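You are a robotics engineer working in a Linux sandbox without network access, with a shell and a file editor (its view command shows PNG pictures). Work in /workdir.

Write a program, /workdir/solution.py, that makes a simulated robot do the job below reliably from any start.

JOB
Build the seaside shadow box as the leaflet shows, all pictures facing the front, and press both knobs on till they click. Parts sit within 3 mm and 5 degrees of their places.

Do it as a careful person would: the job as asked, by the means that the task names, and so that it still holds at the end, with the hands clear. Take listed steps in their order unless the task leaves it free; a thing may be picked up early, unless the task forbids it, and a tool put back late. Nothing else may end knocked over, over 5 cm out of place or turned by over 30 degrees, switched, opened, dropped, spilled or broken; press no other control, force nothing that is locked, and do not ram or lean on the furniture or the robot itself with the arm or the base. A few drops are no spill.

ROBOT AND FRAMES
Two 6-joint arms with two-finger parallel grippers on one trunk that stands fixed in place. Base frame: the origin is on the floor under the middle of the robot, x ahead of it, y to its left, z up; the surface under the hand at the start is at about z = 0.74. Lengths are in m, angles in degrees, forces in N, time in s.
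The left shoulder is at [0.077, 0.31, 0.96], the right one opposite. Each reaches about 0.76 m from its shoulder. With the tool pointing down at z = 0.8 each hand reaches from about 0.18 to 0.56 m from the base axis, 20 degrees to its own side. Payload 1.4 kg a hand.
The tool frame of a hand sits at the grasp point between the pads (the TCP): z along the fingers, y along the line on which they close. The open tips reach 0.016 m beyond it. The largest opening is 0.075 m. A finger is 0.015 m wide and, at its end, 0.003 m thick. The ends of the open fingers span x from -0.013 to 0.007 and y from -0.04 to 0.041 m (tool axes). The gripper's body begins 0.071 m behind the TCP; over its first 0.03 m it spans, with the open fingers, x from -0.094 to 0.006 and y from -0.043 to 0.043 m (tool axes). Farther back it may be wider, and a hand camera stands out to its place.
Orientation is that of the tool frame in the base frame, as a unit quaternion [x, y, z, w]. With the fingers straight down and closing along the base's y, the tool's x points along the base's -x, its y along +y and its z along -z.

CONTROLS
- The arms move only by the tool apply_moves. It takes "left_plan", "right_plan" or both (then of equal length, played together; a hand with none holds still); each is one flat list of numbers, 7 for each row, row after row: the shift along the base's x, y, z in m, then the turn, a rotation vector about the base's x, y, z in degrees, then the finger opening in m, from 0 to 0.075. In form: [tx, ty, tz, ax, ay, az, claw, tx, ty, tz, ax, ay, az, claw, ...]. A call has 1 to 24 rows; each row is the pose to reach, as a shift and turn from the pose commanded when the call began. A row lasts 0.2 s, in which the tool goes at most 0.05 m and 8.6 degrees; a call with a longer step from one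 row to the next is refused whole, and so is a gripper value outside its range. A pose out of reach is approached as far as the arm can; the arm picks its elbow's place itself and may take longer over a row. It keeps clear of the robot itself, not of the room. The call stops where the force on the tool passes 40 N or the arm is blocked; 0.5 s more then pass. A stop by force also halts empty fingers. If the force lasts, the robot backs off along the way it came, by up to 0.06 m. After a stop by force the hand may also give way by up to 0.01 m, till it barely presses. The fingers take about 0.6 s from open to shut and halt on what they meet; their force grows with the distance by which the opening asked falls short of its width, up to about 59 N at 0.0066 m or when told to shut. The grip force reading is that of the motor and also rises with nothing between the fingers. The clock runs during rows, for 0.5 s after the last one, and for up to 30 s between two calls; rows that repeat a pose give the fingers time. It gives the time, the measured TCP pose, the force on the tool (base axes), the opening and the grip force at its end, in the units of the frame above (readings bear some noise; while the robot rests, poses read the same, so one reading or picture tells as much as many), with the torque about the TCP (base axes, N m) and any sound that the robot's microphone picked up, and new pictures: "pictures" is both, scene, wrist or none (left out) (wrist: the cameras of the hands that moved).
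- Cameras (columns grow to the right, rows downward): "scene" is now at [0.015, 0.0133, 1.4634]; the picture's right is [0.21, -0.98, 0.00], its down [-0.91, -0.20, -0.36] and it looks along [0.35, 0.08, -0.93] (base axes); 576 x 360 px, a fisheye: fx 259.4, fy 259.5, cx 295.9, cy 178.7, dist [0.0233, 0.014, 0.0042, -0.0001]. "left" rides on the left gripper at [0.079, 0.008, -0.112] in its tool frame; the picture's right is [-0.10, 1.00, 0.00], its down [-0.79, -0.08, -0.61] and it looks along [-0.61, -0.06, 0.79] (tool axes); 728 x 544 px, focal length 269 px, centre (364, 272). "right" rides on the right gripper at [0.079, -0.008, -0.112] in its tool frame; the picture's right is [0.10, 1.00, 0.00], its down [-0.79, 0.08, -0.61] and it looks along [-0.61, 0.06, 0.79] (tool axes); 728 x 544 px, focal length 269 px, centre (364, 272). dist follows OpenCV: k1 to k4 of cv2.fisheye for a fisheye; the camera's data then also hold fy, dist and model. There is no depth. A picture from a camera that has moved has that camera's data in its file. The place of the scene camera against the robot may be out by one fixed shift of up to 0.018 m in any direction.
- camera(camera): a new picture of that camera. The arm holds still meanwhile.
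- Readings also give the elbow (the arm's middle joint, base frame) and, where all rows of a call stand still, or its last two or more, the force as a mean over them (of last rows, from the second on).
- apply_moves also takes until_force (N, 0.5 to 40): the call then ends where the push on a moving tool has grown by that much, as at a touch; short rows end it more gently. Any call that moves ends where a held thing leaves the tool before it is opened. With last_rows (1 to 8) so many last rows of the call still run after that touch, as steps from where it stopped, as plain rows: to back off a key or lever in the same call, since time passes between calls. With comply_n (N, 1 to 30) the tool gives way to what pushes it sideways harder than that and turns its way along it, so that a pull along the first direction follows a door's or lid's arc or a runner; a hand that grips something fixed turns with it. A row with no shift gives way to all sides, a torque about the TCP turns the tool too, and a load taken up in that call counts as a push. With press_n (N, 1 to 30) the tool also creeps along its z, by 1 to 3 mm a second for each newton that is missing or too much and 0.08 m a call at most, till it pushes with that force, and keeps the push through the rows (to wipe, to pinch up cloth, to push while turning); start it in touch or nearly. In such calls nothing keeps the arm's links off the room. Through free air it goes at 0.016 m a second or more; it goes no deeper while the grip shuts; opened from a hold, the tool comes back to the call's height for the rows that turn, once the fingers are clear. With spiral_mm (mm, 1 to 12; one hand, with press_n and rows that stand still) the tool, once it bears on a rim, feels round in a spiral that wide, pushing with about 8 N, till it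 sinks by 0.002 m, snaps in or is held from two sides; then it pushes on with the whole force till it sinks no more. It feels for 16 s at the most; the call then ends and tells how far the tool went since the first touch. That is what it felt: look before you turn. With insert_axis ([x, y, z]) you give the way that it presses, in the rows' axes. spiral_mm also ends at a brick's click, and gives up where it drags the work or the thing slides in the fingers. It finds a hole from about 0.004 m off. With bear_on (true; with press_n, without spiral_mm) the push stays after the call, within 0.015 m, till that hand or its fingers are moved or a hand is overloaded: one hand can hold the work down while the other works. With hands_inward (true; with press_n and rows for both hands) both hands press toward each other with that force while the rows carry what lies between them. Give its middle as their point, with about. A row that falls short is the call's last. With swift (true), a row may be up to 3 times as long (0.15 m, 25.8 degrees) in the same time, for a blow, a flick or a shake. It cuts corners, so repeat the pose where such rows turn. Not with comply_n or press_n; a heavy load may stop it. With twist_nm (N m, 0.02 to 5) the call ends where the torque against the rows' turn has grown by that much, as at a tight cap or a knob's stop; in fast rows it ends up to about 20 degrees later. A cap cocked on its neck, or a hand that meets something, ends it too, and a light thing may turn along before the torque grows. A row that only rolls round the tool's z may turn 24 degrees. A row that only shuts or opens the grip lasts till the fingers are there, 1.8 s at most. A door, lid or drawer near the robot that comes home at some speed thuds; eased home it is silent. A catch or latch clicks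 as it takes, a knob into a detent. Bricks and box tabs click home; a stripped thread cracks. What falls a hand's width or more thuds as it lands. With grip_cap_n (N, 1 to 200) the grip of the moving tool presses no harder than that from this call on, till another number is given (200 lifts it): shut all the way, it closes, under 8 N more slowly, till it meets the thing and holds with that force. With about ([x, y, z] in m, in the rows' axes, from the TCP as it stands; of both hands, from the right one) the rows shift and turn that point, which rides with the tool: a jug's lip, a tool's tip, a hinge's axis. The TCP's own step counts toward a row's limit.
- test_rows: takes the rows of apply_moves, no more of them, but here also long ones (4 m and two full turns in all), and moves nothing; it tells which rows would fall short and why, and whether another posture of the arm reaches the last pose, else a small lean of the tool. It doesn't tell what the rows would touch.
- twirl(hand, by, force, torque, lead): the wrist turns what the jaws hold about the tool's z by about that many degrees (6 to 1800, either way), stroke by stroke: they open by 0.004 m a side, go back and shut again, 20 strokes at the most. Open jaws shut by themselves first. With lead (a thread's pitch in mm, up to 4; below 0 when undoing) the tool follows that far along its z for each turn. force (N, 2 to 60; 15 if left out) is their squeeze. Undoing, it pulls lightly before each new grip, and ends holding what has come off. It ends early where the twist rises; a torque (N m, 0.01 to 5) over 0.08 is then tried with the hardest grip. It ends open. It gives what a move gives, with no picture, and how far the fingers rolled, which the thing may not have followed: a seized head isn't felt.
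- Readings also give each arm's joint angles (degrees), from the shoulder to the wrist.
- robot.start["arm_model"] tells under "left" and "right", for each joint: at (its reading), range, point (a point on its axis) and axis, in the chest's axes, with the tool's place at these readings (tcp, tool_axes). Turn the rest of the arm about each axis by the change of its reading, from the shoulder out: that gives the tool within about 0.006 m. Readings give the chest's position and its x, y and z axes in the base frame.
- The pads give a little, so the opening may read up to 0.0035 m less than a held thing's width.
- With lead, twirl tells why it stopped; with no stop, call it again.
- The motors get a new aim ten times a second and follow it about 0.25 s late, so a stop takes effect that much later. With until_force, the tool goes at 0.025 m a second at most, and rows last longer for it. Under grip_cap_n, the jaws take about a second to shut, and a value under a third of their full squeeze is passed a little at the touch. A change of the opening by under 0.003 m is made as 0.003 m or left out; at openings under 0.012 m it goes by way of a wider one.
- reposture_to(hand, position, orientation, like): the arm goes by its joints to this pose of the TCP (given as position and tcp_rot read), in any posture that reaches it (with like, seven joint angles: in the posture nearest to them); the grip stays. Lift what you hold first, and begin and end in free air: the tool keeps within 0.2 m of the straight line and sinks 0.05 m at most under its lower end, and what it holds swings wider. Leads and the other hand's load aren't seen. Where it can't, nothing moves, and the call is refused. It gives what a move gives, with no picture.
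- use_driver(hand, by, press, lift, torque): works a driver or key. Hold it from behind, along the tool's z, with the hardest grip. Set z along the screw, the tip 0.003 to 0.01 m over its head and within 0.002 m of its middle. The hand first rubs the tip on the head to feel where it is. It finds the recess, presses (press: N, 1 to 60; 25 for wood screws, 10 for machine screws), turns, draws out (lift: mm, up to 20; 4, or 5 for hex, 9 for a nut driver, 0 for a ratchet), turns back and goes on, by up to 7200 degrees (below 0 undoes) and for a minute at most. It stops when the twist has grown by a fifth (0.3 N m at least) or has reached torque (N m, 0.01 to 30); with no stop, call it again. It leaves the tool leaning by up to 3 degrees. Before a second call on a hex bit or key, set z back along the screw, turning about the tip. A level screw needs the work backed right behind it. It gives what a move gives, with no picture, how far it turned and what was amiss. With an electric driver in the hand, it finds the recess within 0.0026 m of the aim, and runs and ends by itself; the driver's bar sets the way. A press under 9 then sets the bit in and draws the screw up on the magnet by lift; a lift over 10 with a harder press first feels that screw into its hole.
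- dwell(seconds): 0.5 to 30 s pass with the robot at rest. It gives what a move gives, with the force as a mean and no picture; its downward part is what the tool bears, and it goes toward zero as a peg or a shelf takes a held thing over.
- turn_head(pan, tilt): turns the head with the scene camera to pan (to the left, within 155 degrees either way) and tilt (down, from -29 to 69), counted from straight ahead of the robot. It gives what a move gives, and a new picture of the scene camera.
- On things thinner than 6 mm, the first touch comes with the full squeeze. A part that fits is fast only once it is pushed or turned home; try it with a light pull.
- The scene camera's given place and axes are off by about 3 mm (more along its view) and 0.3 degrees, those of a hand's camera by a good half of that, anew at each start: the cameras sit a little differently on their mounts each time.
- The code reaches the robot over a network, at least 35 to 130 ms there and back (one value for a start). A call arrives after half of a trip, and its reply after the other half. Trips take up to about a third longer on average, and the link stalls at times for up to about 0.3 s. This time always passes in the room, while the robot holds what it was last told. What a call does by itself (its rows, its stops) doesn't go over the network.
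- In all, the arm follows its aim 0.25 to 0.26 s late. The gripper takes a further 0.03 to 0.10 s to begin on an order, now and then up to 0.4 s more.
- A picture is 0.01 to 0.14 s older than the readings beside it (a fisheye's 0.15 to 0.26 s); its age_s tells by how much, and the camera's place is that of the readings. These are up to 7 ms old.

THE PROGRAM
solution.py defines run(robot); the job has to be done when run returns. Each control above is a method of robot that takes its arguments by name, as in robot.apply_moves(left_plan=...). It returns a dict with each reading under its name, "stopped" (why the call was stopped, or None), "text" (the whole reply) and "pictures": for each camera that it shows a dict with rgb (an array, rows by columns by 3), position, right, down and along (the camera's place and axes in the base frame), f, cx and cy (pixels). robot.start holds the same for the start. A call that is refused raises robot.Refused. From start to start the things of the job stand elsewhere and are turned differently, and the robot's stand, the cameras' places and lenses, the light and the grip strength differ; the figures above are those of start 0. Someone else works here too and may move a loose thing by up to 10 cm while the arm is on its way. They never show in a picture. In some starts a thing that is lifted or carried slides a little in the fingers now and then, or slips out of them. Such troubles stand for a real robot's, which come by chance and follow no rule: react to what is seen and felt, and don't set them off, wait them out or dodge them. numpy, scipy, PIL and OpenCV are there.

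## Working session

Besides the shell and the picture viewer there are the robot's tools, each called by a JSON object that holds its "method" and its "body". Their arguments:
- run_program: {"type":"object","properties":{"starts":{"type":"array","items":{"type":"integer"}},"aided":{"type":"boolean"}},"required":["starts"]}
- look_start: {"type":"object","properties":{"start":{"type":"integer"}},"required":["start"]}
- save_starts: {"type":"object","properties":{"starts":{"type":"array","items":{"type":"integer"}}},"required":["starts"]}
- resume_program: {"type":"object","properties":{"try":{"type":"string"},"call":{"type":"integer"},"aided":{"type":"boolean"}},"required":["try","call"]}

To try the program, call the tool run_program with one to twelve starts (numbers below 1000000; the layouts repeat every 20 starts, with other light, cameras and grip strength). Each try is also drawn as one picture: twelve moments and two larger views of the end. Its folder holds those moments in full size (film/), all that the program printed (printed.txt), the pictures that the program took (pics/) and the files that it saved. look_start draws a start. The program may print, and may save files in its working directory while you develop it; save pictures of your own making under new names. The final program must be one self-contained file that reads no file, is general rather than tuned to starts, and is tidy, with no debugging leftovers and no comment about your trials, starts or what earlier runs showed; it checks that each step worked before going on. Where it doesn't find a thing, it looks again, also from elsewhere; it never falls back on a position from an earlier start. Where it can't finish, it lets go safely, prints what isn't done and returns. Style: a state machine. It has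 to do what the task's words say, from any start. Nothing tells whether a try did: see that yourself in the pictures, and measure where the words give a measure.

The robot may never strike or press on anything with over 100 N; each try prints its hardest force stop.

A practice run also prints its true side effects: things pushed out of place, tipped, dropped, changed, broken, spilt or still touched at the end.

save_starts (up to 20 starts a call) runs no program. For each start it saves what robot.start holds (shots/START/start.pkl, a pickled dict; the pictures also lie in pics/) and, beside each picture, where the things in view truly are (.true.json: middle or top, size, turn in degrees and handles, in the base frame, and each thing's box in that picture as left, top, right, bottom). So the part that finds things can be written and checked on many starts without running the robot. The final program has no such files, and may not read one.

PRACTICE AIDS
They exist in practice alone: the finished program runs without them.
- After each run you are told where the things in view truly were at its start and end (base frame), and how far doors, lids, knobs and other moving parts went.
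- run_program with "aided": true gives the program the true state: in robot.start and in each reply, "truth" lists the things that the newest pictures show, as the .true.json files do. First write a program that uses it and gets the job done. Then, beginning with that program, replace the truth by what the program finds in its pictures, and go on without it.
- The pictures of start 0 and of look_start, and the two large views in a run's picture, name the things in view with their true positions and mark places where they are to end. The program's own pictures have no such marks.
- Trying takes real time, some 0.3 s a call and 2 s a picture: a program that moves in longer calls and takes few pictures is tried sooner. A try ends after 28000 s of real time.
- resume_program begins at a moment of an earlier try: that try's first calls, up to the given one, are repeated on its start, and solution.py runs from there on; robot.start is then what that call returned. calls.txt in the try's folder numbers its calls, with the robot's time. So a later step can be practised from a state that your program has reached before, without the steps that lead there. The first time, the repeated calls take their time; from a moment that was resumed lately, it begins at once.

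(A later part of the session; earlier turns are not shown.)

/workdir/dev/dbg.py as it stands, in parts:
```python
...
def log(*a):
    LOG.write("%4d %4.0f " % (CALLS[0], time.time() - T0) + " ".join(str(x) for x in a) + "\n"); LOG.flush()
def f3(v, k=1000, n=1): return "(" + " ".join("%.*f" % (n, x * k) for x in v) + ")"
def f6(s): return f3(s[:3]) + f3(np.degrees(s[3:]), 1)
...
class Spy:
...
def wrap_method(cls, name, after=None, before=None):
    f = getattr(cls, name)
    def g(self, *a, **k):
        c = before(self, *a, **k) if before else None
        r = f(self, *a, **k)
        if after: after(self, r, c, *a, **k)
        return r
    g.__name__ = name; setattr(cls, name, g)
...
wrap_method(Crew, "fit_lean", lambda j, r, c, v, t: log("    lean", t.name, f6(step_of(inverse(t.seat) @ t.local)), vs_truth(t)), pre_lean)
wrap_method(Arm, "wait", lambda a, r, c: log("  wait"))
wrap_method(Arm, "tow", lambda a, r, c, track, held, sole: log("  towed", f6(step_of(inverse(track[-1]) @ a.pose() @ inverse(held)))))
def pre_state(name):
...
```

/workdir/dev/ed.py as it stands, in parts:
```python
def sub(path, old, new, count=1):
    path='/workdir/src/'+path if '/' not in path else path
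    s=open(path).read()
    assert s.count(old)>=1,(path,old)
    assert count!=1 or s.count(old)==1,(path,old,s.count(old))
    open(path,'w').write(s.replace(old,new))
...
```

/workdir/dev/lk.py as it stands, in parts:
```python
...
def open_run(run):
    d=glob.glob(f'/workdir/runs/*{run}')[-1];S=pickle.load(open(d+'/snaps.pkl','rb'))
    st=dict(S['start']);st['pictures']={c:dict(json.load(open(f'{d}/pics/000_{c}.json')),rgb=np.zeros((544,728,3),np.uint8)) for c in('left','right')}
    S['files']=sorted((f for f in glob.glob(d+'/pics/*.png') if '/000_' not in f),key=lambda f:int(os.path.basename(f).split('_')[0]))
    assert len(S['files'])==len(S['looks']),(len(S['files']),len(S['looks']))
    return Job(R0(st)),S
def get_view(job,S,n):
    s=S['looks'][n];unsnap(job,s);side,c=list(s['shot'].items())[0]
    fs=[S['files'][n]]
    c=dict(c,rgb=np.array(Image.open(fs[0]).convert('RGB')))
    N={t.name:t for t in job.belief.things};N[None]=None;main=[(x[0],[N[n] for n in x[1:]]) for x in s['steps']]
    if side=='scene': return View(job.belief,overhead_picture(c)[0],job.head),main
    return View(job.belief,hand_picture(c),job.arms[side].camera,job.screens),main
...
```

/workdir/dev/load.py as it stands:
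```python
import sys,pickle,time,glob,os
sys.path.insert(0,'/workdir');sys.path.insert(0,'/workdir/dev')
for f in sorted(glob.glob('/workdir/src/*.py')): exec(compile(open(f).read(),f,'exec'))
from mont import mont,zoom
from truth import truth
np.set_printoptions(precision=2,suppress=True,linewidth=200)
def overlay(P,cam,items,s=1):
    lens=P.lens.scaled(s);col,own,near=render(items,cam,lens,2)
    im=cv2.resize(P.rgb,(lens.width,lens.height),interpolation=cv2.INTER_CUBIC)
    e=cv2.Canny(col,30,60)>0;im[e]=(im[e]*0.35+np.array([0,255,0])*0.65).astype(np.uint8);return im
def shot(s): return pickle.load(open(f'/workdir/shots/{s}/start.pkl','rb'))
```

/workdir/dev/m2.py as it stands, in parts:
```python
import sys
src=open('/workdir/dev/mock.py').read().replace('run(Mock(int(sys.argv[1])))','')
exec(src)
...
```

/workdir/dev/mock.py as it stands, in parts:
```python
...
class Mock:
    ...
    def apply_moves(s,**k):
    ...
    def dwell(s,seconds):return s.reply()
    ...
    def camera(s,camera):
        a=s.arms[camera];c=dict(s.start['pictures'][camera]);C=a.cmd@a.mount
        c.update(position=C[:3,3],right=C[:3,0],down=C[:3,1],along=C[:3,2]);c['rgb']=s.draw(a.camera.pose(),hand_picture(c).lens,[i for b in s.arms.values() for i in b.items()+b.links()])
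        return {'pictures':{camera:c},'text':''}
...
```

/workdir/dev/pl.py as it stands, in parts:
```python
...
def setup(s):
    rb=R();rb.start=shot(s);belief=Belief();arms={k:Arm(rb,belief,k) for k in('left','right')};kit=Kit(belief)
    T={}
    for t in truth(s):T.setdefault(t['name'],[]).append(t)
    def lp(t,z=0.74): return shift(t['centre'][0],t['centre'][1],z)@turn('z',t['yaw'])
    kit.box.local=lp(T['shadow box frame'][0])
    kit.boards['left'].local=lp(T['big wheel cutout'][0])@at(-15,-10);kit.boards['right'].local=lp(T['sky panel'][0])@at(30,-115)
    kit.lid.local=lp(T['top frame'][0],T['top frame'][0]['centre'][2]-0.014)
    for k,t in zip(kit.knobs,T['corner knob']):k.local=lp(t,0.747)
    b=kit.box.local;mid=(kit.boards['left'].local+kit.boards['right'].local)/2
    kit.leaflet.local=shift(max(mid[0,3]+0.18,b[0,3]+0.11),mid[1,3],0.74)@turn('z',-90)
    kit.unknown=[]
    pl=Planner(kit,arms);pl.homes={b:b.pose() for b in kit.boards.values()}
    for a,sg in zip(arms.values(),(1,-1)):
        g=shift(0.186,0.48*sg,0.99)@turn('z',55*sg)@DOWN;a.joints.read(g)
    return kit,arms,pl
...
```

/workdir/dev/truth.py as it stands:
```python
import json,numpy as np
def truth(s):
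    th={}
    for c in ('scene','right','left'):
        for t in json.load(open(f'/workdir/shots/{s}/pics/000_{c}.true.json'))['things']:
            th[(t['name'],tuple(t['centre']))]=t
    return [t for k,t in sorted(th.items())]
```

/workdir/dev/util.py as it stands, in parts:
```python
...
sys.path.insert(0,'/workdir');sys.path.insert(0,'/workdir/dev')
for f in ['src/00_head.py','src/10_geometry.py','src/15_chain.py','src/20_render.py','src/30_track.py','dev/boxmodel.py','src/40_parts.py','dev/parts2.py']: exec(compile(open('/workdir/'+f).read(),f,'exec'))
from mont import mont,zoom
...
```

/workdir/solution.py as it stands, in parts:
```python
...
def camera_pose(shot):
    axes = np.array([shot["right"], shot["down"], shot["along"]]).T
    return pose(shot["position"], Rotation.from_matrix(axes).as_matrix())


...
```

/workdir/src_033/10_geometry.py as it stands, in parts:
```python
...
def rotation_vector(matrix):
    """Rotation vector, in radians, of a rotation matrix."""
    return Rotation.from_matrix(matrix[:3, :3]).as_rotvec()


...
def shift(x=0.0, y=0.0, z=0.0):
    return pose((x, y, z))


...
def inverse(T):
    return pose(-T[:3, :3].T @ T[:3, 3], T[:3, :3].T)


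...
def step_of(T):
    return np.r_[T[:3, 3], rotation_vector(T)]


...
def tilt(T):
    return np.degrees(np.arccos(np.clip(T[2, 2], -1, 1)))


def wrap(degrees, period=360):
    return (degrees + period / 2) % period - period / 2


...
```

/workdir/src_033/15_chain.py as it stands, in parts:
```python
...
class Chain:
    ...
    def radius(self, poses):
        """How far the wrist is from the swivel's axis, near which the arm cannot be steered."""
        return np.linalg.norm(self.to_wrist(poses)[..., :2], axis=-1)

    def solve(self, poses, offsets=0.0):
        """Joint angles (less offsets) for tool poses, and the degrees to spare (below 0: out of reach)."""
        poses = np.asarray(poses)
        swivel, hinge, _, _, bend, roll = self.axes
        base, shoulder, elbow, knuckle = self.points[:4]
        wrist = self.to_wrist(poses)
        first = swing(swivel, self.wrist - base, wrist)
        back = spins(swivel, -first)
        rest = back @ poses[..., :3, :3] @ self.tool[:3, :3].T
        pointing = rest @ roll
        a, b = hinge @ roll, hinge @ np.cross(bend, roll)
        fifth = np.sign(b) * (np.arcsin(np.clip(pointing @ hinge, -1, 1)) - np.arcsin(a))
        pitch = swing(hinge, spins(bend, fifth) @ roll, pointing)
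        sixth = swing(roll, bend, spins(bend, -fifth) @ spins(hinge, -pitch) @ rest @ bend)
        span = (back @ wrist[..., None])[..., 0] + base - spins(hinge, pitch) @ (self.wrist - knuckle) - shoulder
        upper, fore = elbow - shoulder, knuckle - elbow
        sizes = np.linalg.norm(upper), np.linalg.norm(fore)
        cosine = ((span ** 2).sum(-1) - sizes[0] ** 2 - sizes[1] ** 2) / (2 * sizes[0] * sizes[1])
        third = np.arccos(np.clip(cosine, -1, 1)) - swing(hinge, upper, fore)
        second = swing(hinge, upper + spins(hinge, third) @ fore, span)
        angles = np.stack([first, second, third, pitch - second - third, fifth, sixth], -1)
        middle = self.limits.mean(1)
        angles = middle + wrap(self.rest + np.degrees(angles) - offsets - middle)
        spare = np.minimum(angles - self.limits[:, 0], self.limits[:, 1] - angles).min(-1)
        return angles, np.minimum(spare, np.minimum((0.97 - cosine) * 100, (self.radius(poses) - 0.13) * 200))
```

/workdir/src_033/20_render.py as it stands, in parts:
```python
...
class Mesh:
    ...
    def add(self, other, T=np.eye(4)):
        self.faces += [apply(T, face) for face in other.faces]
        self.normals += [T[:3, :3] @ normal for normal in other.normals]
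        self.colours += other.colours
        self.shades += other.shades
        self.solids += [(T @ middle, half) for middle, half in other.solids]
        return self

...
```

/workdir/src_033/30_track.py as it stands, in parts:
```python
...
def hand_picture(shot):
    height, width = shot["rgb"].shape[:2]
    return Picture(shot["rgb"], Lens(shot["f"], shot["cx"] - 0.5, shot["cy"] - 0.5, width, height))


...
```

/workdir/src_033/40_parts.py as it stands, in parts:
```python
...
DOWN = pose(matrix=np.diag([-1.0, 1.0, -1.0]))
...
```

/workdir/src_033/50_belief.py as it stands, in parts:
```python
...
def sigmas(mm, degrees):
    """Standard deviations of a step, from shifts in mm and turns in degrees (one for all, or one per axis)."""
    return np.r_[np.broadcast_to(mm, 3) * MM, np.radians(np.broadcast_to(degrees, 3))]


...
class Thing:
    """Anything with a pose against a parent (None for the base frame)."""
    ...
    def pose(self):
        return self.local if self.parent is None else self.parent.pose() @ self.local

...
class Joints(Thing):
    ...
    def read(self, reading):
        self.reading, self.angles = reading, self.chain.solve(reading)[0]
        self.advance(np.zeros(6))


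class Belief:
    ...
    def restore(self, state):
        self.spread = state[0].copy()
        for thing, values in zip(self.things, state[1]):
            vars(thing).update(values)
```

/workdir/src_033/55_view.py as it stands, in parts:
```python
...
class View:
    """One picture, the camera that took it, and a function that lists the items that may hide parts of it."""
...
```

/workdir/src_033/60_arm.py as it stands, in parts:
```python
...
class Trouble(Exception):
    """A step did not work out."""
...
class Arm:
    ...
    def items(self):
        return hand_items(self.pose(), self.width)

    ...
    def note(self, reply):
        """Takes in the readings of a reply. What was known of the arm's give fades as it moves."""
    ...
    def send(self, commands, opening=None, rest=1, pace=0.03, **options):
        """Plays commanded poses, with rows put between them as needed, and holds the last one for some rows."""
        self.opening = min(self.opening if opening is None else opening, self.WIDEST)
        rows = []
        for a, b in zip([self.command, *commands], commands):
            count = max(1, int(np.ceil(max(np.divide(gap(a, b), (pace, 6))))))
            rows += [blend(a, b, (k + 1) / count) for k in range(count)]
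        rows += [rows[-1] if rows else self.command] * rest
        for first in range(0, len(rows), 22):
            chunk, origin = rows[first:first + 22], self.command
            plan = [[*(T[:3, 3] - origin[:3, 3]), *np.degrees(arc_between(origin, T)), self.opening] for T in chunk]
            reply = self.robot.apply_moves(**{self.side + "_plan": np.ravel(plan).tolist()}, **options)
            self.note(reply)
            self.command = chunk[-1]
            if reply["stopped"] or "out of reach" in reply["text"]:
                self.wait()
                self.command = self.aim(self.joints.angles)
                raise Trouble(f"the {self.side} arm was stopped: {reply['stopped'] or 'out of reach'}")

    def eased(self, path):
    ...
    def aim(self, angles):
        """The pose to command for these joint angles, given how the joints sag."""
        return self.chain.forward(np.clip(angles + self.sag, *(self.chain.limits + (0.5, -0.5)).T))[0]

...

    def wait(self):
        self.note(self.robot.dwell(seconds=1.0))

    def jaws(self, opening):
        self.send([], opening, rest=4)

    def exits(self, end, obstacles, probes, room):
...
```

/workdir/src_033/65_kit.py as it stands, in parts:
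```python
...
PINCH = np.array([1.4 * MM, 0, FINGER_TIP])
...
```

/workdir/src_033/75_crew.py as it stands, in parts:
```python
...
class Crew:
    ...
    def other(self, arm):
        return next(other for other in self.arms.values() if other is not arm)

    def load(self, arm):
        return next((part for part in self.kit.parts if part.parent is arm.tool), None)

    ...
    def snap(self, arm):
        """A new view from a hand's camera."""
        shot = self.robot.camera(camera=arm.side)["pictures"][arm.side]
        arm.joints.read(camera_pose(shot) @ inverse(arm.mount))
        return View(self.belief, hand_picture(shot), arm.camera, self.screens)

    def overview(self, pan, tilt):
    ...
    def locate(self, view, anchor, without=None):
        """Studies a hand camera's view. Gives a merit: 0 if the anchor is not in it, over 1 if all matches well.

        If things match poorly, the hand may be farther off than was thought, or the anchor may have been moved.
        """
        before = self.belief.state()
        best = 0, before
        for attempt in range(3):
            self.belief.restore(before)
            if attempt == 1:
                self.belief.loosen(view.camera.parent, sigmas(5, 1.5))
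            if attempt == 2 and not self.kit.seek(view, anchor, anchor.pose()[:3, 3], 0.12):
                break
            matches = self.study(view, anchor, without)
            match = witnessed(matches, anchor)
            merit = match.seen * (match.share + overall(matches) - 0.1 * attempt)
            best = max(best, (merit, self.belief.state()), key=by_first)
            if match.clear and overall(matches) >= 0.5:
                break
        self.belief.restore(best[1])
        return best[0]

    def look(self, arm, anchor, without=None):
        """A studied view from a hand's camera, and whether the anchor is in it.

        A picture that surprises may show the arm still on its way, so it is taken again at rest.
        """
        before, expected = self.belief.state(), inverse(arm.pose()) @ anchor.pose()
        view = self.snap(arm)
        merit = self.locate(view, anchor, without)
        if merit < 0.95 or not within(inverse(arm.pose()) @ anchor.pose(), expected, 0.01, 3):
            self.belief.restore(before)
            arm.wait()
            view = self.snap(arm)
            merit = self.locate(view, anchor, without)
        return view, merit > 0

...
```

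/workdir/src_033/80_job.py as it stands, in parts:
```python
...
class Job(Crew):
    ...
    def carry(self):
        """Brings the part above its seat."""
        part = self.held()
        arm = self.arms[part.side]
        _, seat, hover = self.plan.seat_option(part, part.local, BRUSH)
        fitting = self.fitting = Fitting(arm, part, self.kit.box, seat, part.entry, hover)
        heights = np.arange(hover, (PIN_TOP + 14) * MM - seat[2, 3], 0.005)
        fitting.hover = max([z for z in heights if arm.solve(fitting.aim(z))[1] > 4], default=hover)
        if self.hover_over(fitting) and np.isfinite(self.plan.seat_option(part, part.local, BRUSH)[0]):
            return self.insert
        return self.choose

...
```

```bash
cd /workdir && cat > /tmp/e2.py <<'EOF'
import sys
RUN=sys.argv[1];ns=list(map(int,sys.argv[2].split(',')))
__name__='m'
exec(open('/workdir/dev/lk.py').read())
job,S=open_run(RUN)
def st(tag):
    f=job.fitting;p=f.part;a=f.arm
    print('   ',tag,'state',f6(step_of(inverse(f.base.pose()@f.seat)@p.pose())),'inhand',f6(step_of(shift(*-PINCH)@p.local@job.grip@shift(*PINCH))),'slack',f6(step_of(a.tool.local)),'cam',f6(step_of(inverse(a.mount)@a.camera.local)),'box',f3(f.base.pose()[:3,3]),'%.2f'%tilt(f.base.pose()),'off',f3(a.joints.offsets,1))
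for n in ns:
    v,main=get_view(job,S,n);print(n,list(S['looks'][n]['shot'])[0]);st('before')
    for f,a in main:
        m=getattr(job,f)(v,*a);st(f)
EOF
python3 /tmp/e2.py 033_start57 12,13,14,15,16,17,18; cat src/50_belief.py
```

```text
12 right
    before state (-0.4 -0.6 121.0)(-0.1 0.6 -0.1) inhand (-0.4 0.0 0.2)(-0.0 -0.7 -0.0) slack (0.3 -0.7 0.9)(-0.1 0.2 0.0) cam (1.2 0.1 1.9)(0.3 0.1 -0.1) box (353.1 -59.4 740.1) 0.01 off (-0.0 0.2 -0.0 -0.3 0.4 0.5)
    locate state (-0.4 -0.6 121.0)(-0.1 0.6 -0.1) inhand (-0.4 0.0 0.2)(-0.0 -0.7 -0.0) slack (0.3 -0.7 0.9)(-0.1 0.2 0.0) cam (1.2 0.1 1.9)(0.3 0.1 -0.1) box (353.1 -59.3 740.1) 0.00 off (-0.0 0.2 -0.0 -0.3 0.4 0.5)
    spot state (-0.8 -0.4 120.3)(0.2 0.8 0.0) inhand (0.1 0.0 0.8)(-0.4 -0.4 0.0) slack (0.3 -0.7 0.9)(-0.0 0.2 0.0) cam (1.2 0.1 1.9)(0.3 0.1 -0.1) box (353.1 -59.3 740.1) 0.00 off (-0.0 0.2 -0.0 -0.2 0.4 0.5)
13 right
    before state (-0.1 -1.3 13.1)(-0.3 -0.1 -0.1) inhand (0.1 0.0 0.8)(-0.4 -0.4 0.0) slack (0.2 -0.4 0.5)(-0.0 0.1 0.0) cam (1.2 0.1 1.9)(0.3 0.1 -0.1) box (353.1 -59.3 740.1) 0.00 off (-0.0 0.2 -0.0 -0.2 0.4 0.5)
    locate state (-0.1 -1.3 13.0)(-0.3 -0.1 -0.1) inhand (0.1 0.0 0.9)(-0.4 -0.4 0.0) slack (0.2 -0.4 0.5)(-0.0 0.1 0.0) cam (1.2 0.1 1.9)(0.3 0.1 -0.1) box (353.0 -59.3 740.1) 0.01 off (-0.0 0.2 -0.0 -0.2 0.4 0.5)
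    spot state (-1.3 -1.9 10.9)(-0.3 -0.1 -0.2) inhand (1.2 0.0 4.4)(-0.3 -0.4 0.0) slack (0.4 -0.6 -0.8)(-0.0 0.2 0.1) cam (1.2 0.1 1.9)(0.3 0.1 -0.1) box (353.1 -59.3 740.1) 0.01 off (0.0 0.1 0.2 -0.4 0.4 0.5)
14 left
    before state (-1.3 -0.5 10.6)(-0.6 0.0 -0.3) inhand (1.2 0.0 4.4)(-0.3 -0.4 0.0) slack (0.4 -0.6 -0.8)(-0.0 0.2 0.1) cam (1.2 0.1 1.9)(0.3 0.1 -0.1) box (353.1 -59.3 740.1) 0.01 off (0.0 0.1 0.2 -0.4 0.4 0.5)
    locate state (-1.2 -0.6 9.7)(-0.7 0.2 -0.4) inhand (1.3 0.0 3.3)(-0.2 -0.4 0.1) slack (0.4 -0.6 0.5)(0.0 0.2 0.1) cam (1.1 0.1 1.9)(0.3 0.1 -0.1) box (353.1 -59.4 740.1) 0.00 off (0.0 0.3 0.1 -0.4 0.5 0.5)
    spot state (-0.9 -0.4 10.0)(0.1 0.1 -0.2) inhand (0.9 0.0 3.2)(-1.0 -0.4 0.1) slack (0.4 -0.5 0.5)(0.0 0.2 0.1) cam (1.2 0.1 1.9)(0.3 0.1 -0.1) box (353.1 -59.4 740.1) 0.00 off (0.0 0.2 0.1 -0.4 0.5 0.5)
15 right
    before state (-0.0 0.8 14.0)(0.4 -0.2 0.2) inhand (0.9 0.0 3.2)(-1.0 -0.4 0.1) slack (0.4 -0.5 0.5)(0.0 0.2 0.1) cam (1.2 0.1 1.9)(0.3 0.1 -0.1) box (353.1 -59.4 740.1) 0.00 off (0.0 0.2 0.1 -0.4 0.5 0.5)
    locate state (-0.1 0.8 14.0)(0.4 -0.2 0.2) inhand (0.9 0.0 3.2)(-1.0 -0.4 0.1) slack (0.4 -0.5 0.5)(0.0 0.2 0.1) cam (1.2 0.1 1.9)(0.3 0.1 -0.1) box (353.1 -59.4 740.1) 0.00 off (0.0 0.2 0.1 -0.4 0.5 0.5)
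    spot state (-0.2 0.6 14.5)(0.2 -0.3 0.1) inhand (0.9 0.0 3.0)(-0.8 -0.4 0.1) slack (0.4 -0.5 0.2)(0.1 0.2 0.1) cam (1.2 0.1 1.9)(0.3 0.1 -0.1) box (353.1 -59.4 740.1) 0.00 off (0.0 0.2 0.1 -0.4 0.4 0.5)
16 left
    before state (-0.4 1.8 14.3)(-0.0 -0.3 -0.0) inhand (0.9 0.0 3.0)(-0.8 -0.4 0.1) slack (0.4 -0.5 0.2)(0.1 0.2 0.1) cam (1.2 0.1 1.9)(0.3 0.1 -0.1) box (353.1 -59.4 740.1) 0.00 off (0.0 0.2 0.1 -0.4 0.4 0.5)
    locate state (-0.2 1.8 14.0)(-0.1 -0.3 -0.0) inhand (1.0 0.0 2.7)(-0.8 -0.4 0.1) slack (0.3 -0.5 0.7)(0.1 0.2 0.1) cam (1.2 0.1 1.9)(0.3 0.1 -0.1) box (353.1 -59.5 740.1) 0.00 off (0.0 0.3 0.1 -0.4 0.4 0.5)
    spot state (-0.1 1.8 14.1)(-0.0 -0.3 -0.0) inhand (0.9 0.0 2.6)(-0.9 -0.4 0.1) slack (0.3 -0.5 0.7)(0.1 0.2 0.1) cam (1.2 0.1 1.9)(0.3 0.1 -0.1) box (353.1 -59.5 740.1) 0.00 off (0.0 0.3 0.1 -0.4 0.4 0.5)
17 right
    before state (-0.5 5.7 8.0)(0.7 0.1 0.2) inhand (0.9 0.0 2.6)(-0.9 -0.4 0.1) slack (0.2 -0.5 0.6)(0.1 0.2 0.1) cam (1.2 0.1 1.9)(0.3 0.1 -0.1) box (353.1 -59.5 740.1) 0.00 off (0.0 0.3 0.1 -0.4 0.4 0.5)
    locate state (-0.6 5.7 7.9)(0.7 0.1 0.2) inhand (0.9 0.0 2.6)(-0.9 -0.4 0.1) slack (0.2 -0.5 0.6)(0.1 0.2 0.1) cam (1.2 0.1 1.9)(0.3 0.1 -0.1) box (353.0 -59.6 740.1) 0.01 off (0.0 0.3 0.1 -0.4 0.4 0.5)
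    spot state (-1.8 6.0 8.2)(0.7 0.2 0.1) inhand (1.4 0.0 2.4)(-0.9 -0.3 0.1) slack (0.6 -0.3 0.4)(0.1 0.2 0.1) cam (1.2 0.1 1.9)(0.3 0.1 -0.1) box (353.0 -59.6 740.1) 0.01 off (0.0 0.2 0.1 -0.4 0.5 0.5)
18 left
    before state (-2.2 7.7 8.0)(0.5 0.2 0.1) inhand (1.4 0.0 2.4)(-0.9 -0.3 0.1) slack (0.6 -0.3 0.4)(0.1 0.2 0.1) cam (1.2 0.1 1.9)(0.3 0.1 -0.1) box (353.0 -59.6 740.1) 0.01 off (0.0 0.2 0.1 -0.4 0.5 0.5)
    locate state (-2.1 7.6 7.7)(0.5 0.1 0.2) inhand (1.4 0.0 2.0)(-0.9 -0.4 0.1) slack (0.7 -0.3 0.9)(0.1 0.2 0.0) cam (1.2 0.1 1.9)(0.3 0.1 -0.1) box (353.1 -59.5 740.1) 0.01 off (0.0 0.3 0.1 -0.4 0.5 0.5)
    spot state (-2.0 7.7 7.7)(0.7 0.1 0.4) inhand (1.3 0.0 2.0)(-1.1 -0.4 0.0) slack (0.7 -0.3 0.9)(0.1 0.2 0.1) cam (1.2 0.1 1.9)(0.3 0.1 -0.1) box (353.1 -59.5 740.1) 0.01 off (0.0 0.3 0.1 -0.4 0.5 0.5)
# ---------------------------------------------------------------------------
# The belief: where everything is, and how surely (one Kalman filter)
# ---------------------------------------------------------------------------
def sigmas(mm, degrees):
    """Standard deviations of a step, from shifts in mm and turns in degrees (one for all, or one per axis)."""
    return np.r_[np.broadcast_to(mm, 3) * MM, np.radians(np.broadcast_to(degrees, 3))]


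def flat(mm, degrees):
    """Standard deviations for a thing that stands on a level surface."""
    return sigmas((mm, mm, 0.1), (0.03, 0.03, degrees))


class Thing:
    """Anything with a pose against a parent (None for the base frame)."""

    def __init__(self, name, mesh, parent, local):
        self.name, self.mesh, self.parent, self.local = name, mesh, parent, local
        self.slopes, self.span = np.eye(6), None

    def pose(self):
        return self.local if self.parent is None else self.parent.pose() @ self.local

    def item(self):
        return self.mesh, self.pose()

    def advance(self, step):
        self.local = self.local @ nudge(step)

    def rides_on(self, other):
        return self is other or (self.parent is not None and self.parent.rides_on(other))


class Joints(Thing):
    """The tool's pose as the motors read it, corrected by an offset for each joint."""

    def __init__(self, chain, shoulder):
        super().__init__("joints", None, shoulder, np.eye(4))
        self.chain, self.offsets = chain, np.zeros(6)
        self.reading, self.angles, self.places = chain.tool, chain.rest, None

    def advance(self, step):
        self.offsets = self.offsets + np.degrees(step)
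        self.local, self.places, self.slopes = self.chain.forward(self.angles + self.offsets)

    def read(self, reading):
        self.reading, self.angles = reading, self.chain.solve(reading)[0]
        self.advance(np.zeros(6))


class Belief:
    """The things, and the joint covariance of a small step of each against its parent."""

    def __init__(self):
        self.things, self.spread = [], np.zeros((0, 0))

    def add(self, thing, sigma):
        size = len(self.spread)
        thing.span, self.spread = slice(size, size + 6), np.pad(self.spread, (0, 6))
        self.things.append(thing)
        self.loosen(thing, sigma)
        return thing

    def loosen(self, thing, sigma, about=np.eye(4)):
        """The thing may have moved by so much, about a frame given in its own."""
        root = adjoint(about) * sigma
        self.spread[thing.span, thing.span] += root @ root.T

    def fade(self, thing, share, sigma):
        """Keeps only a share of what is known of the thing's step."""
        self.spread[thing.span] *= share
        self.spread[:, thing.span] *= share
        self.loosen(thing, sigma * np.sqrt(1 - share ** 2))

    def put(self, thing, parent, local, sigma):
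        thing.parent, thing.local = parent, local
        self.fade(thing, 0, sigma)

    def slopes(self, thing):
        """The thing's step, in its own frame, for a unit of each unknown."""
        result, back, link = np.zeros((6, len(self.spread))), inverse(thing.pose()), thing
        while link is not None:
            result[:, link.span] = adjoint(back @ link.pose()) @ link.slopes
            link = link.parent
        return result

    def slopes_from(self, viewer, thing):
        """The thing's step against a viewer, in the viewer's frame."""
        return adjoint(inverse(viewer.pose()) @ thing.pose()) @ self.slopes(thing) - self.slopes(viewer)

    def attach(self, thing, parent):
        """From now on the thing rides on another parent."""
        before, place = self.slopes(thing), thing.pose()
        thing.parent, thing.local = parent, place if parent is None else inverse(parent.pose()) @ place
        change = np.eye(len(self.spread))
        change[thing.span] += before - self.slopes(thing)
        self.spread = change @ self.spread @ change.T

    @contextlib.contextmanager
    def riding(self, things, carrier):
        """For a while, some loose things ride on a carrier."""
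        for thing in things:
            self.attach(thing, carrier)
        try:
            yield
        finally:
            for thing in things:
                self.attach(thing, None)

    def gain(self, rows, noise):
        return self.spread @ rows.T @ np.linalg.inv(rows @ self.spread @ rows.T + np.diag(np.square(noise)))

    def tell(self, rows, surprise, noise):
        """Takes in a measurement: rows times the unknowns are surprise, give or take noise."""
        gain = self.gain(rows, noise)
        self.advance(gain @ surprise)
        self.spread = self.spread - gain @ rows @ self.spread

    def steer(self, thing, local, about, axes, sigma):
        """The thing is now at a new pose against its parent, as far as some axes of a frame in it go."""
        rows = np.zeros((6, len(self.spread)))
        rows[:, thing.span] = adjoint(inverse(about))
        self.tell(rows[axes], step_of(inverse(thing.local @ about) @ local @ about)[axes], sigma[axes])

    def advance(self, step):
        for thing in self.things:
            thing.advance(step[thing.span])

    def state(self):
        return self.spread.copy(), [dict(vars(thing)) for thing in self.things]

    def restore(self, state):
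        self.spread = state[0].copy()
        for thing, values in zip(self.things, state[1]):
            vars(thing).update(values)
```

```bash
cd /workdir && cat > /tmp/e3.py <<'EOF'
import sys
exec(open('/workdir/dev/load.py').read())
np.set_printoptions(precision=2,suppress=True,linewidth=200)
for f in sorted(glob.glob('/workdir/runs/033*/snaps.pkl')):
    S=pickle.load(open(f,'rb'));L=S['looks'];R={'left':[],'right':[]}
    for a,b in zip(L,L[1:]):
        sa,sb=list(a['shot'])[0],list(b['shot'])[0]
        if b['call']==a['call']+1 and sa!=sb and 'scene' not in (sa,sb):
            k=0 if sb=='left' else 1
            ra,rb=[[t['reading'] for t in x['things'] if 'reading' in t][k] for x in (a,b)]
            s=step_of(inverse(ra)@rb);R[sb].append(np.r_[s[:3]*1000,np.degrees(s[3:])])
    for k,v in R.items():
        v=np.array(v)
        if len(v): print(f[14:25],k,len(v),np.median(v,0),v.std(0))
    m=L[0]['arms']
    for k in m: print('    mount',k,m[k]['mount'][:3,3]*1000,np.degrees(rotation_vector(m[k]['mount'])))
EOF
python3 /tmp/e3.py
```

```text
033_start41 left 25 [-0.23  0.17  0.    0.06 -0.04  0.  ] [0.34 0.29 0.26 0.05 0.04 0.05]
033_start41 right 10 [ 0.01  0.09  0.27 -0.02  0.   -0.01] [0.22 0.11 0.17 0.05 0.02 0.02]
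    mount left [  79.2     6.77 -112.57] [-28.41 -31.35  91.81]
    mount right [  78.31   -8.16 -112.54] [-30.57 -27.71  81.11]
033_start43 left 25 [-0.15  0.3   0.1  -0.11  0.09 -0.03] [0.33 0.5  0.2  0.04 0.05 0.04]
033_start43 right 10 [-0.08 -0.01  0.03 -0.01  0.   -0.01] [0.12 0.15 0.15 0.03 0.04 0.03]
    mount left [  79.      6.76 -112.49] [-28.43 -31.4   91.74]
    mount right [  78.46   -7.76 -112.42] [-30.6  -27.6   81.08]
033_start44 left 27 [ 0.09 -0.56 -0.32 -0.02 -0.05 -0.04] [0.63 0.3  0.22 0.07 0.07 0.05]
033_start44 right 5 [-0.54  0.25  0.3  -0.09 -0.01  0.01] [0.6  0.1  0.31 0.05 0.08 0.05]
    mount left [  78.33    8.48 -112.31] [-28.36 -31.36  91.81]
    mount right [  79.39   -7.51 -112.64] [-30.48 -27.72  81.08]
033_start47 left 27 [ 0.55  0.78  0.17 -0.09  0.07 -0.05] [0.36 0.85 0.15 0.05 0.06 0.05]
033_start47 right 7 [-0.24 -0.21 -0.01 -0.05  0.02 -0.07] [0.23 0.37 0.24 0.04 0.04 0.04]
    mount left [  78.51    7.17 -112.67] [-28.43 -31.49  91.76]
    mount right [  78.87   -7.64 -112.23] [-30.56 -27.84  81.08]
033_start48 left 28 [-1.2   0.19  0.19  0.16 -0.   -0.09] [0.42 0.19 0.22 0.06 0.06 0.04]
033_start48 right 8 [ 0.33  0.03 -0.2  -0.08 -0.03  0.01] [0.37 0.19 0.24 0.05 0.05 0.02]
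    mount left [  79.51    7.   -112.72] [-28.48 -31.27  91.82]
    mount right [  78.4    -8.01 -112.28] [-30.55 -27.64  81.08]
033_start49 left 25 [-0.05  0.54 -0.23  0.06 -0.07  0.02] [0.85 0.48 0.34 0.06 0.1  0.05]
033_start49 right 6 [ 0.34 -0.15  0.07  0.05 -0.03  0.01] [0.21 0.06 0.26 0.07 0.06 0.04]
    mount left [  79.76    7.04 -112.52] [-28.49 -31.3   91.82]
    mount right [  78.71   -8.36 -112.56] [-30.65 -27.72  81.12]
033_start51 left 25 [ 1.39 -0.52 -0.42  0.13 -0.12 -0.02] [0.82 0.4  0.27 0.06 0.07 0.04]
033_start51 right 7 [-0.2   0.21  0.11 -0.04  0.02  0.02] [0.26 0.31 0.13 0.05 0.03 0.03]
    mount left [  78.1     8.15 -112.41] [-28.42 -31.22  91.79]
    mount right [  79.26   -7.21 -112.39] [-30.54 -27.68  81.11]
033_start52 left 27 [-0.51 -0.22  0.02 -0.04 -0.05 -0.03] [0.41 0.7  0.2  0.07 0.06 0.04]
033_start52 right 6 [ 0.07 -0.04 -0.25 -0.02  0.04  0.  ] [0.13 0.09 0.34 0.04 0.03 0.02]
    mount left [  79.77    8.46 -112.6 ] [-28.35 -31.42  91.84]
    mount right [  79.21   -7.81 -112.26] [-30.55 -27.8   81.13]
033_start53 left 33 [0.82 1.2  0.16 0.06 0.01 0.04] [0.36 0.73 0.19 0.05 0.04 0.05]
033_start53 right 5 [ 0.05 -0.89  0.18  0.01  0.03 -0.08] [0.25 0.39 0.14 0.03 0.07 0.05]
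    mount left [  77.97    7.2  -112.62] [-28.5  -31.31  91.81]
    mount right [  78.57   -6.93 -112.5 ] [-30.53 -27.86  81.18]
033_start54 left 25 [-1.93 -0.86  0.02  0.05 -0.   -0.06] [0.82 0.64 0.31 0.05 0.06 0.05]
033_start54 right 8 [ 0.31 -0.25  0.01 -0.02 -0.02 -0.03] [0.43 0.17 0.44 0.04 0.03 0.04]
    mount left [  80.17    7.72 -112.64] [-28.48 -31.32  91.84]
    mount right [  78.82   -8.12 -112.27] [-30.56 -27.72  81.14]
033_start56 left 25 [ 0.75 -1.05  0.09 -0.    0.05 -0.  ] [1.01 0.72 0.25 0.03 0.05 0.04]
033_start56 right 6 [-0.27  0.52  0.17 -0.01  0.03  0.06] [0.34 0.58 0.19 0.04 0.06 0.05]
    mount left [  78.91    9.09 -112.66] [-28.45 -31.44  91.86]
    mount right [  79.68   -7.73 -112.56] [-30.55 -27.8   81.13]
033_start57 left 43 [ 0.21  1.36  0.1   0.21  0.01 -0.03] [0.42 0.93 0.27 0.09 0.07 0.05]
033_start57 right 6 [-0.29 -0.76  0.06 -0.03 -0.06  0.01] [0.13 0.23 0.28 0.06 0.05 0.06]
    mount left [  78.37    7.04 -112.64] [-28.51 -31.26  91.86]
    mount right [  78.63   -7.1  -112.5 ] [-30.56 -27.71  81.18]
```

```bash
cd /workdir && cat > /tmp/exp.py <<'EOF'

def run(robot):
    np.set_printoptions(precision=2, suppress=True, linewidth=200)
    def tcp(r): return pose(r["left_position"], Rotation.from_quat(r["left_tcp_rot"]).as_matrix())
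    def show(tag, r):
        M = inverse(tcp(r)) @ camera_pose(r["pictures"]["left"])
        print(tag, list(r["pictures"]), "t", r["time"], "age", r["pictures"]["left"].get("age_s"), M[:3, 3] * 1000, np.degrees(rotation_vector(M)))
    show("start", robot.start)
    r = robot.camera(camera="left"); print(list(r), r["text"])
    show("still", robot.apply_moves(left_plan=[0] * 6 + [0.075], pictures="wrist"))
    for step in (-60, 60, 60):
        robot.apply_moves(left_plan=sum(([0, 0, 0, 0, 0, step * (k + 1) / 10, 0.075] for k in range(10)), []))
        show("turned", robot.apply_moves(left_plan=[0] * 6 + [0.075], pictures="wrist"))
EOF
cat src/*.py /tmp/exp.py > solution.py; cat dev/mock.py | head -120
```

```text
"""Kinematic stand-in robot for catching plain errors: usage mock.py START"""
import sys,os;os.makedirs('/tmp/mock'+sys.argv[1],exist_ok=True);os.chdir('/tmp/mock'+sys.argv[1])
exec(open('/workdir/dev/pl.py').read().split("if __name__")[0])
exec(compile(open('/workdir/dev/dbg.py').read(),'dbg.py','exec'))
class Mock:
    Refused=RuntimeError
    def __init__(s,n):
        s.start=shot(n);s.kit,s.arms,_=setup(n);rng=np.random.default_rng(n);s.held={};s.rep=dict(s.start)
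        for k,a in s.arms.items():
            a.joints.offsets=rng.normal(0,1,6)*[.3,.4,.4,2,2,3];g=shift(.38,.31*a.outward,.8)@DOWN;a.joints.read(g);a.shoulder.local=shift(*g[:3,3]-a.joints.local[:3,3]);a.note(s.start);a.cmd=a.joints.reading
    def reply(s):
        r=dict(s.rep);r.update(stopped=None,text='snap' if STATES[-1]['state']==('press' if len(JOB[0].todo)>1 else 'poke') else '',pictures={})
        for k,a in s.arms.items():
            q=a.joints.angles;r[k+'_position']=a.cmd[:3,3];r[k+'_tcp_rot']=Rotation.from_matrix(a.cmd[:3,:3]).as_quat();r[k+'_joint angles']=np.insert(q,2,0);r[k+'_width']=a.width
        return r
    def apply_moves(s,**k):
        for side,a in s.arms.items():
            if side+'_plan' not in k:continue
            P=np.reshape(k[side+'_plan'],(-1,7));assert len(P)<=24;d=np.diff(P,axis=0,prepend=P[:1]*0)
            assert np.linalg.norm(d[:,:3],axis=1).max()<0.05 and np.linalg.norm(d[:,3:6],axis=1).max()<8.6
            a.cmd=pose(a.cmd[:3,3]+P[-1,:3],rotation(np.radians(P[-1,3:6]))@a.cmd[:3,:3]);q,sp=a.chain.solve(a.cmd);a.joints.read(a.cmd)
            if sp<0:log('MOCK unreachable',sp)
            j=JOB[0];h=s.held.get(side)
            if P[-1,6]==0 and STATES[-1]['state']=='poke':a.width=0
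            elif P[-1,6]==0 and h is None:
                mover=STATES[-1]['state']=='drag';name=(j.mover if mover else j.part).name;t=[t for t in s.kit.things() if t.name==name][0]
                if 'knob' in name:t=min(s.kit.knobs,key=lambda t:gap(t.pose(),a.pose())[0])
                s.held[side]=(t,inverse(a.pose())@t.pose(),mover);a.width=a.opening_before-PICK_GAP if mover else t.thickness-0.0006
            elif P[-1,6]>0:
                a.width=a.opening_before=P[-1,6]
                if h and not h[2]:
                    h[0].parent=s.kit.box;h[0].local=j.fitting.seat
                    if h[0].name=='big wheel' and not j.pinched:
                        for t,ang in ((s.kit.parts[1],-4.6),(s.kit.parts[4],4.6),(h[0],-4.6)):t.local=t.seat@turn('x',ang)
                s.held[side]=None
            elif h[2]:h[0].local=levelled(a.pose()@h[1])
            else:h[0].parent=a.tool;h[0].local=h[1]
        return s.reply()
    def dwell(s,seconds):return s.reply()
    def draw(s,cam,lens,hands):
        im=render([t.item() for t in s.kit.things()]+hands,cam,lens)[0];return cv2.GaussianBlur(im,(0,0),0.5)
    def camera(s,camera):
        a=s.arms[camera];c=dict(s.start['pictures'][camera]);C=a.cmd@a.mount
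        c.update(position=C[:3,3],right=C[:3,0],down=C[:3,1],along=C[:3,2]);c['rgb']=s.draw(a.camera.pose(),hand_picture(c).lens,[i for b in s.arms.values() for i in b.items()+b.links()])
        return {'pictures':{camera:c},'text':''}
    def turn_head(s,pan,tilt):
        r=s.reply();c=dict(s.start['pictures']['scene']);P,C=overhead_picture(c);P.rgb=s.draw(shift(.005,-.008,.004)@C,P.lens,[]);globals()['overhead_picture']=lambda c:(Picture(P.rgb,P.lens),C)
        r['pictures']={'scene':c};return r
run(Mock(int(sys.argv[1])))
```

{"method": "run_program", "body": {"starts": [57], "aided": true}}

```text
start 57: the program ran to its end; ended at 11 s after 8 calls; force stops 0; side effects: none; picture: runs/034_start57/film.png
truly, at the start (base frame, m): shadow box frame middle [0.458, -0.071, 0.8], turned -120.0 degrees; surf cutout middle [0.334, 0.277, 0.76], turned -96.0 degrees; beach hut cutout middle [0.319, 0.131, 0.77], turned -96.0 degrees; boat cutout middle [0.374, 0.125, 0.778], turned -96.0 degrees; wave cutout middle [0.389, 0.271, 0.765], turned -96.0 degrees; pier cutout middle [0.45, 0.278, 0.778], turned -96.0 degrees; lighthouse cutout middle [0.433, 0.109, 0.791], turned -96.0 degrees; big wheel cutout middle [0.441, 0.189, 0.791], turned -96.0 degrees; striped side panel middle [0.524, 0.262, 0.792], turned -96.0 degrees; striped side panel middle [0.51, 0.131, 0.792], turned -96.0 degrees; sky panel middle [0.528, -0.359, 0.792], turned -85.0 degrees; clear pane middle [0.473, -0.364, 0.792], turned -85.0 degrees; top frame middle [0.336, -0.359, 0.77], turned -120.0 degrees; corner knob middle [0.451, -0.494, 0.756], turned -152.0 degrees; corner knob middle [0.521, -0.501, 0.756], turned 177.0 degrees; panel board middle [0.415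, -0.398, 0.75], turned -85.0 degrees
truly, at the end (base frame, m): shadow box frame middle [0.458, -0.071, 0.8], turned -120.0 degrees; surf cutout middle [0.334, 0.277, 0.76], turned -96.0 degrees; beach hut cutout middle [0.319, 0.131, 0.77], turned -96.0 degrees; boat cutout middle [0.374, 0.125, 0.778], turned -96.0 degrees; wave cutout middle [0.389, 0.271, 0.765], turned -96.0 degrees; pier cutout middle [0.45, 0.278, 0.778], turned -96.0 degrees; lighthouse cutout middle [0.433, 0.109, 0.791], turned -96.0 degrees; big wheel cutout middle [0.441, 0.189, 0.791], turned -96.0 degrees; striped side panel middle [0.524, 0.262, 0.792], turned -96.0 degrees; striped side panel middle [0.51, 0.131, 0.792], turned -96.0 degrees; sky panel middle [0.528, -0.359, 0.792], turned -85.0 degrees; clear pane middle [0.473, -0.364, 0.792], turned -85.0 degrees; top frame middle [0.336, -0.359, 0.77], turned -120.0 degrees; corner knob middle [0.451, -0.494, 0.756], turned -152.0 degrees; corner knob middle [0.521, -0.501, 0.756], turned 177.0 degrees; panel board middle [0.415, -0.398, 0.75], turned -85.0 degrees
start ['scene', 'right', 'left'] t 0.0 age 0.024 [  78.37    7.04 -112.64] [-28.51 -31.26  91.86]
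['stopped', 'text', 'taken', 'truth', 'pictures'] taken
still ['left'] t 0.9 age 0.023 [  78.47    7.04 -112.64] [-28.51 -31.25  91.87]
turned ['left'] t 4.2 age 0.022 [  77.94    7.89 -112.47] [-28.42 -31.27  91.91]
turned ['left'] t 7.6 age 0.045 [  78.14    6.51 -112.56] [-28.53 -31.18  91.88]
turned ['left'] t 11.0 age 0.034 [  79.73    6.36 -112.79] [-28.53 -31.29  91.78]
```

```bash
cd /workdir && python3 - <<'EOF'
exec(open('/workdir/dev/ed.py').read())
import inspect
print(open('/workdir/dev/ed.py').read())
EOF
grep -n "mount" src/*.py dev/*.py | cut -c1-170
```

```text
def sub(path, old, new, count=1):
    path='/workdir/src/'+path if '/' not in path else path
    s=open(path).read()
    assert s.count(old)>=1,(path,old)
    assert count!=1 or s.count(old)==1,(path,old,s.count(old))
    open(path,'w').write(s.replace(old,new))
def between(path, a, b, new):
    path='/workdir/src/'+path if '/' not in path else path
    s=open(path).read();assert s.count(a)==1,(a,s.count(a));i=s.index(a);j=s.index(b,i) if b else len(s)
    open(path,'w').write(s[:i]+new+s[j:])

src/60_arm.py:54:        self.mount = inverse(self.joints.reading) @ camera_pose(robot.start["pictures"][side])
src/60_arm.py:56:        self.camera = belief.add(Thing("camera", None, self.tool, self.mount), sigmas(1.5, 0.2))
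src/75_crew.py:33:        arm.joints.read(camera_pose(shot) @ inverse(arm.mount))
dev/dbg.py:35:                arms={s: {k: v for k, v in vars(a).items() if k in ("mount", "command", "opening", "width", "sag", "friction", "clicks")} for s, a in job.ar
dev/dbg.py:93:wrap_method(Crew, "find_fingers", lambda j, r, c, a, v: log("  fingers", r, f6(step_of(inverse(a.mount) @ a.camera.local))))
dev/f4.py:20:    c=r['pictures'][s];mount=inverse(toolpose(r,s))@campose(c)
dev/f4.py:21:    views.append(dict(P=pic(c),cam=mount,cam0=mount,w=r[s+'_width'],screens=lambda cam:[(PAL,np.eye(4))],prior=np.diag([1/0.001**2]*3+[1/np.radians(0.1)**2]*
dev/f6.py:7:    r=o[i];c=r['pictures']['right'];mount=inverse(toolpose(r,'right'))@campose(c)
dev/f6.py:8:    views.append(dict(i=i,P=pic(c),cam=cams[i],screens=lambda cam,m=mount:hand_items(cam@inverse(m),0.075)))
dev/fg.py:12:        job.study(v,main);before=step_of(inverse(a.mount)@a.camera.local)
dev/fg.py:13:        job.belief.put(a.camera,a.tool,a.mount,sigmas(1.8,.2))
dev/fg.py:17:        tip=apply(inverse(a.camera.local),PINCH)-apply(inverse(a.mount),PINCH)
dev/fg.py:18:        print(n,a.side,'w%.1f'%(a.width*1000),m.count,'%.2f'%m.share,f6(step_of(inverse(a.mount)@a.camera.local)),'tip(tool axes)',f3(a.mount[:3,:3]@tip),'be
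dev/mock.py:43:        a=s.arms[camera];c=dict(s.start['pictures'][camera]);C=a.cmd@a.mount
dev/t1.py:6:    r=o[i];c=r['pictures']['right'];P=pic(c);cam=campose(c);T=toolpose(r,'right');mount=inverse(T)@cam
dev/t1.py:7:    t=time.time();cam2,H,ag,E=fitcam(P,cam,mount,[(M,B)],[],0.075)
dev/t1.py:8:    T2=cam2@inverse(mount);cams[i]=cam2
dev/t2.py:6:    r=o[i];c=r['pictures']['right'];mount=inverse(toolpose(r,'right'))@campose(c)
dev/t2.py:7:    views.append(dict(P=pic(c),cam=cams[i],screens=lambda cam,m=mount:hand_items(cam@inverse(m),0.075)))
dev/t3.py:6:    r=o[i];c=r['pictures']['left'];P=pic(c);cam=campose(c);T=toolpose(r,'left');mount=inverse(T)@cam
dev/t3.py:7:    cam=T@turn('z',0)@mount
dev/t3.py:10:        f=fitcam(P,T@turn('z',a)@mount,mount,[(M,C),(BOX,B)],[],0.075)
dev/t3.py:13:    T2=cam2@inverse(mount);cams[i]=cam2
dev/t4.py:9:    r=o[i];c=r['pictures']['right'];P=pic(c);cam=campose(c);T=toolpose(r,'right');mount=inverse(T)@cam
dev/t4.py:11:    f=fitcam(P,T1@mount,mount,[(M,D),(BOX,B)],[],0.075,sig=(0.004,0.02))
dev/t4.py:13:    T2=cam2@inverse(mount);cams[i]=cam2
dev/t5.py:9:    r=o[i];c=r['pictures'][s];P=pic(c);T=toolpose(r,s);mount=inverse(T)@campose(c)
dev/t5.py:11:        T1=pose(T[:3,3]+[0,0,-0.002],rotation(np.radians([-2.5,0.5,0]))@T[:3,:3])@turn('z',-2.2);cam=T1@mount
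dev/t5.py:14:    cam2,H,ag,E=fitcam(P,cam,mount,it+[(BOX,B)],[],0.075,sig=(0.004,0.02));cams[i]=cam2;T2=cam2@inverse(mount)
dev/util.py:12:def fitcam(P,cam,mount,targets,others,w,coarse=True,sig=(0.02,0.1),log=False):
dev/util.py:13:    scr=lambda cam:hand_items(cam@inverse(mount),w)
```

```bash
cd /workdir && python3 - <<'EOF'
exec(open('/workdir/dev/ed.py').read())
sub('60_arm.py','''        self.mount = inverse(self.joints.reading) @ camera_pose(robot.start["pictures"][side])
        self.lens = hand_picture(robot.start["pictures"][side]).lens
        self.camera = belief.add(Thing("camera", None, self.tool, self.mount), sigmas(1.5, 0.2))
''','''        shot = robot.start["pictures"][side]
        self.lens, mount = hand_picture(shot).lens, inverse(self.joints.reading) @ camera_pose(shot)
        self.camera = belief.add(Thing("camera", None, self.tool, mount), sigmas(1.5, 0.2))
''')
sub('60_arm.py','''        """Plays commanded poses, with rows put between them as needed, and holds the last one for some rows."""
''','''        """Plays commanded poses, with rows put between them as needed, and holds the last one. Gives the reply."""
''')
sub('60_arm.py','''                self.wait()
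                self.command = self.aim(self.joints.angles)
                raise Trouble(f"the {self.side} arm was stopped: {reply['stopped'] or 'out of reach'}")
''','''                self.note(self.robot.dwell(seconds=1.0))
                self.command = self.aim(self.joints.angles)
                raise Trouble(f"the {self.side} arm was stopped: {reply['stopped'] or 'out of reach'}")
        return reply
''')
sub('60_arm.py','''    def wait(self):
        self.note(self.robot.dwell(seconds=1.0))

''','')
sub('75_crew.py','''        """A new view from a hand's camera."""
        shot = self.robot.camera(camera=arm.side)["pictures"][arm.side]
        arm.joints.read(camera_pose(shot) @ inverse(arm.mount))
        return View(self.belief, hand_picture(shot), arm.camera, self.screens)
''','''        """A new view from a hand's camera, taken at rest and together with the readings of both arms."""
        reply = arm.send([], pictures="wrist")
        self.other(arm).note(reply)
        return View(self.belief, hand_picture(reply["pictures"][arm.side]), arm.camera, self.screens)
''')
sub('75_crew.py','''        A picture that surprises may show the arm still on its way, so it is taken again at rest.
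''','''        A picture that surprises may show the arm or a thing still on its way, so it is taken again.
''')
sub('75_crew.py','''            self.belief.restore(before)
            arm.wait()
''','''            self.belief.restore(before)
''')
sub('15_chain.py','''        middle = self.limits.mean(1)
        angles = middle + wrap(self.rest + np.degrees(angles) - offsets - middle)
        spare = np.minimum(angles - self.limits[:, 0], self.limits[:, 1] - angles).min(-1)
        return angles, np.minimum(spare, np.minimum((0.97 - cosine) * 100, (self.radius(poses) - 0.13) * 200))
''','''        middle, half = self.limits.mean(1), np.ptp(self.limits, axis=1) / 2
        away = wrap(self.rest + np.degrees(angles) - offsets - middle)
        spare = (half - np.maximum(np.abs(away), np.abs(away + offsets))).min(-1)
        return middle + away, np.minimum(spare, np.minimum((0.97 - cosine) * 100, (self.radius(poses) - 0.13) * 200))
''')
sub('80_job.py','arm.solve(fitting.aim(z))[1] > 4]','arm.solve(fitting.aim(z))[1] > 6]')
sub('/workdir/dev/dbg.py','''wrap_method(Arm, "wait", lambda a, r, c: log("  wait"))
''','''wrap_method(Arm, "__init__", lambda a, r, c, *x: setattr(a, "mount", a.camera.local))
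''')
sub('/workdir/dev/mock.py','''            else:h[0].parent=a.tool;h[0].local=h[1]
        return s.reply()''','''            else:h[0].parent=a.tool;h[0].local=h[1]
        r=s.reply()
        if k.get('pictures'):r['pictures']=s.camera('left' if 'left_plan' in k else 'right')['pictures']
        return r''')
sub('/workdir/dev/mock.py','C=a.cmd@a.mount','C=a.cmd@a.camera.local')
sub('/workdir/dev/pl.py',"        g=shift(0.186,0.48*sg,0.99)","        a.joints.offsets=np.array(eval(os.environ.get('OFF','[0]*6')),float);g=shift(.38,.31*a.outward,.8)@DOWN;a.joints.read(g);a.shoulder.local=shift(*g[:3,3]-a.joints.local[:3,3])\n        g=shift(0.186,0.48*sg,0.99)")
EOF
grep -n "import" dev/load.py; awk 'length>120' src/*.py; ./build.sh dev/dbg.py; (OFF='[0,0,0,5,0,5]' python3 dev/pl.py 0,1,2,3,4,5,6,7,8,9,10,11,12,13,14,15,16,17,18,19 > /tmp/pl_a.txt 2>&1 &) ; timeout 560 python3 dev/mock.py 3; tail -3 /tmp/mock3/log.txt; grep -c TROUBLE /tmp/mock3/log.txt
```

```text
1:import sys,pickle,time,glob,os
4:from mont import mont,zoom
5:from truth import truth
2866 solution.py
The shadow box is built, and both knobs have clicked.
left: 0 real 197 s
 757  197 STATE tidy  
 759  197   reach right (0.186 -0.480 0.990) (0.9 0.1 0.0)(-0.1 -0.1 -0.0) q (-61 -5 106 73 89 -6) off (-0.2 -0.0 -0.2 6.4 0.5 -1.1) w36.0
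 759  197 END todo []
0
```

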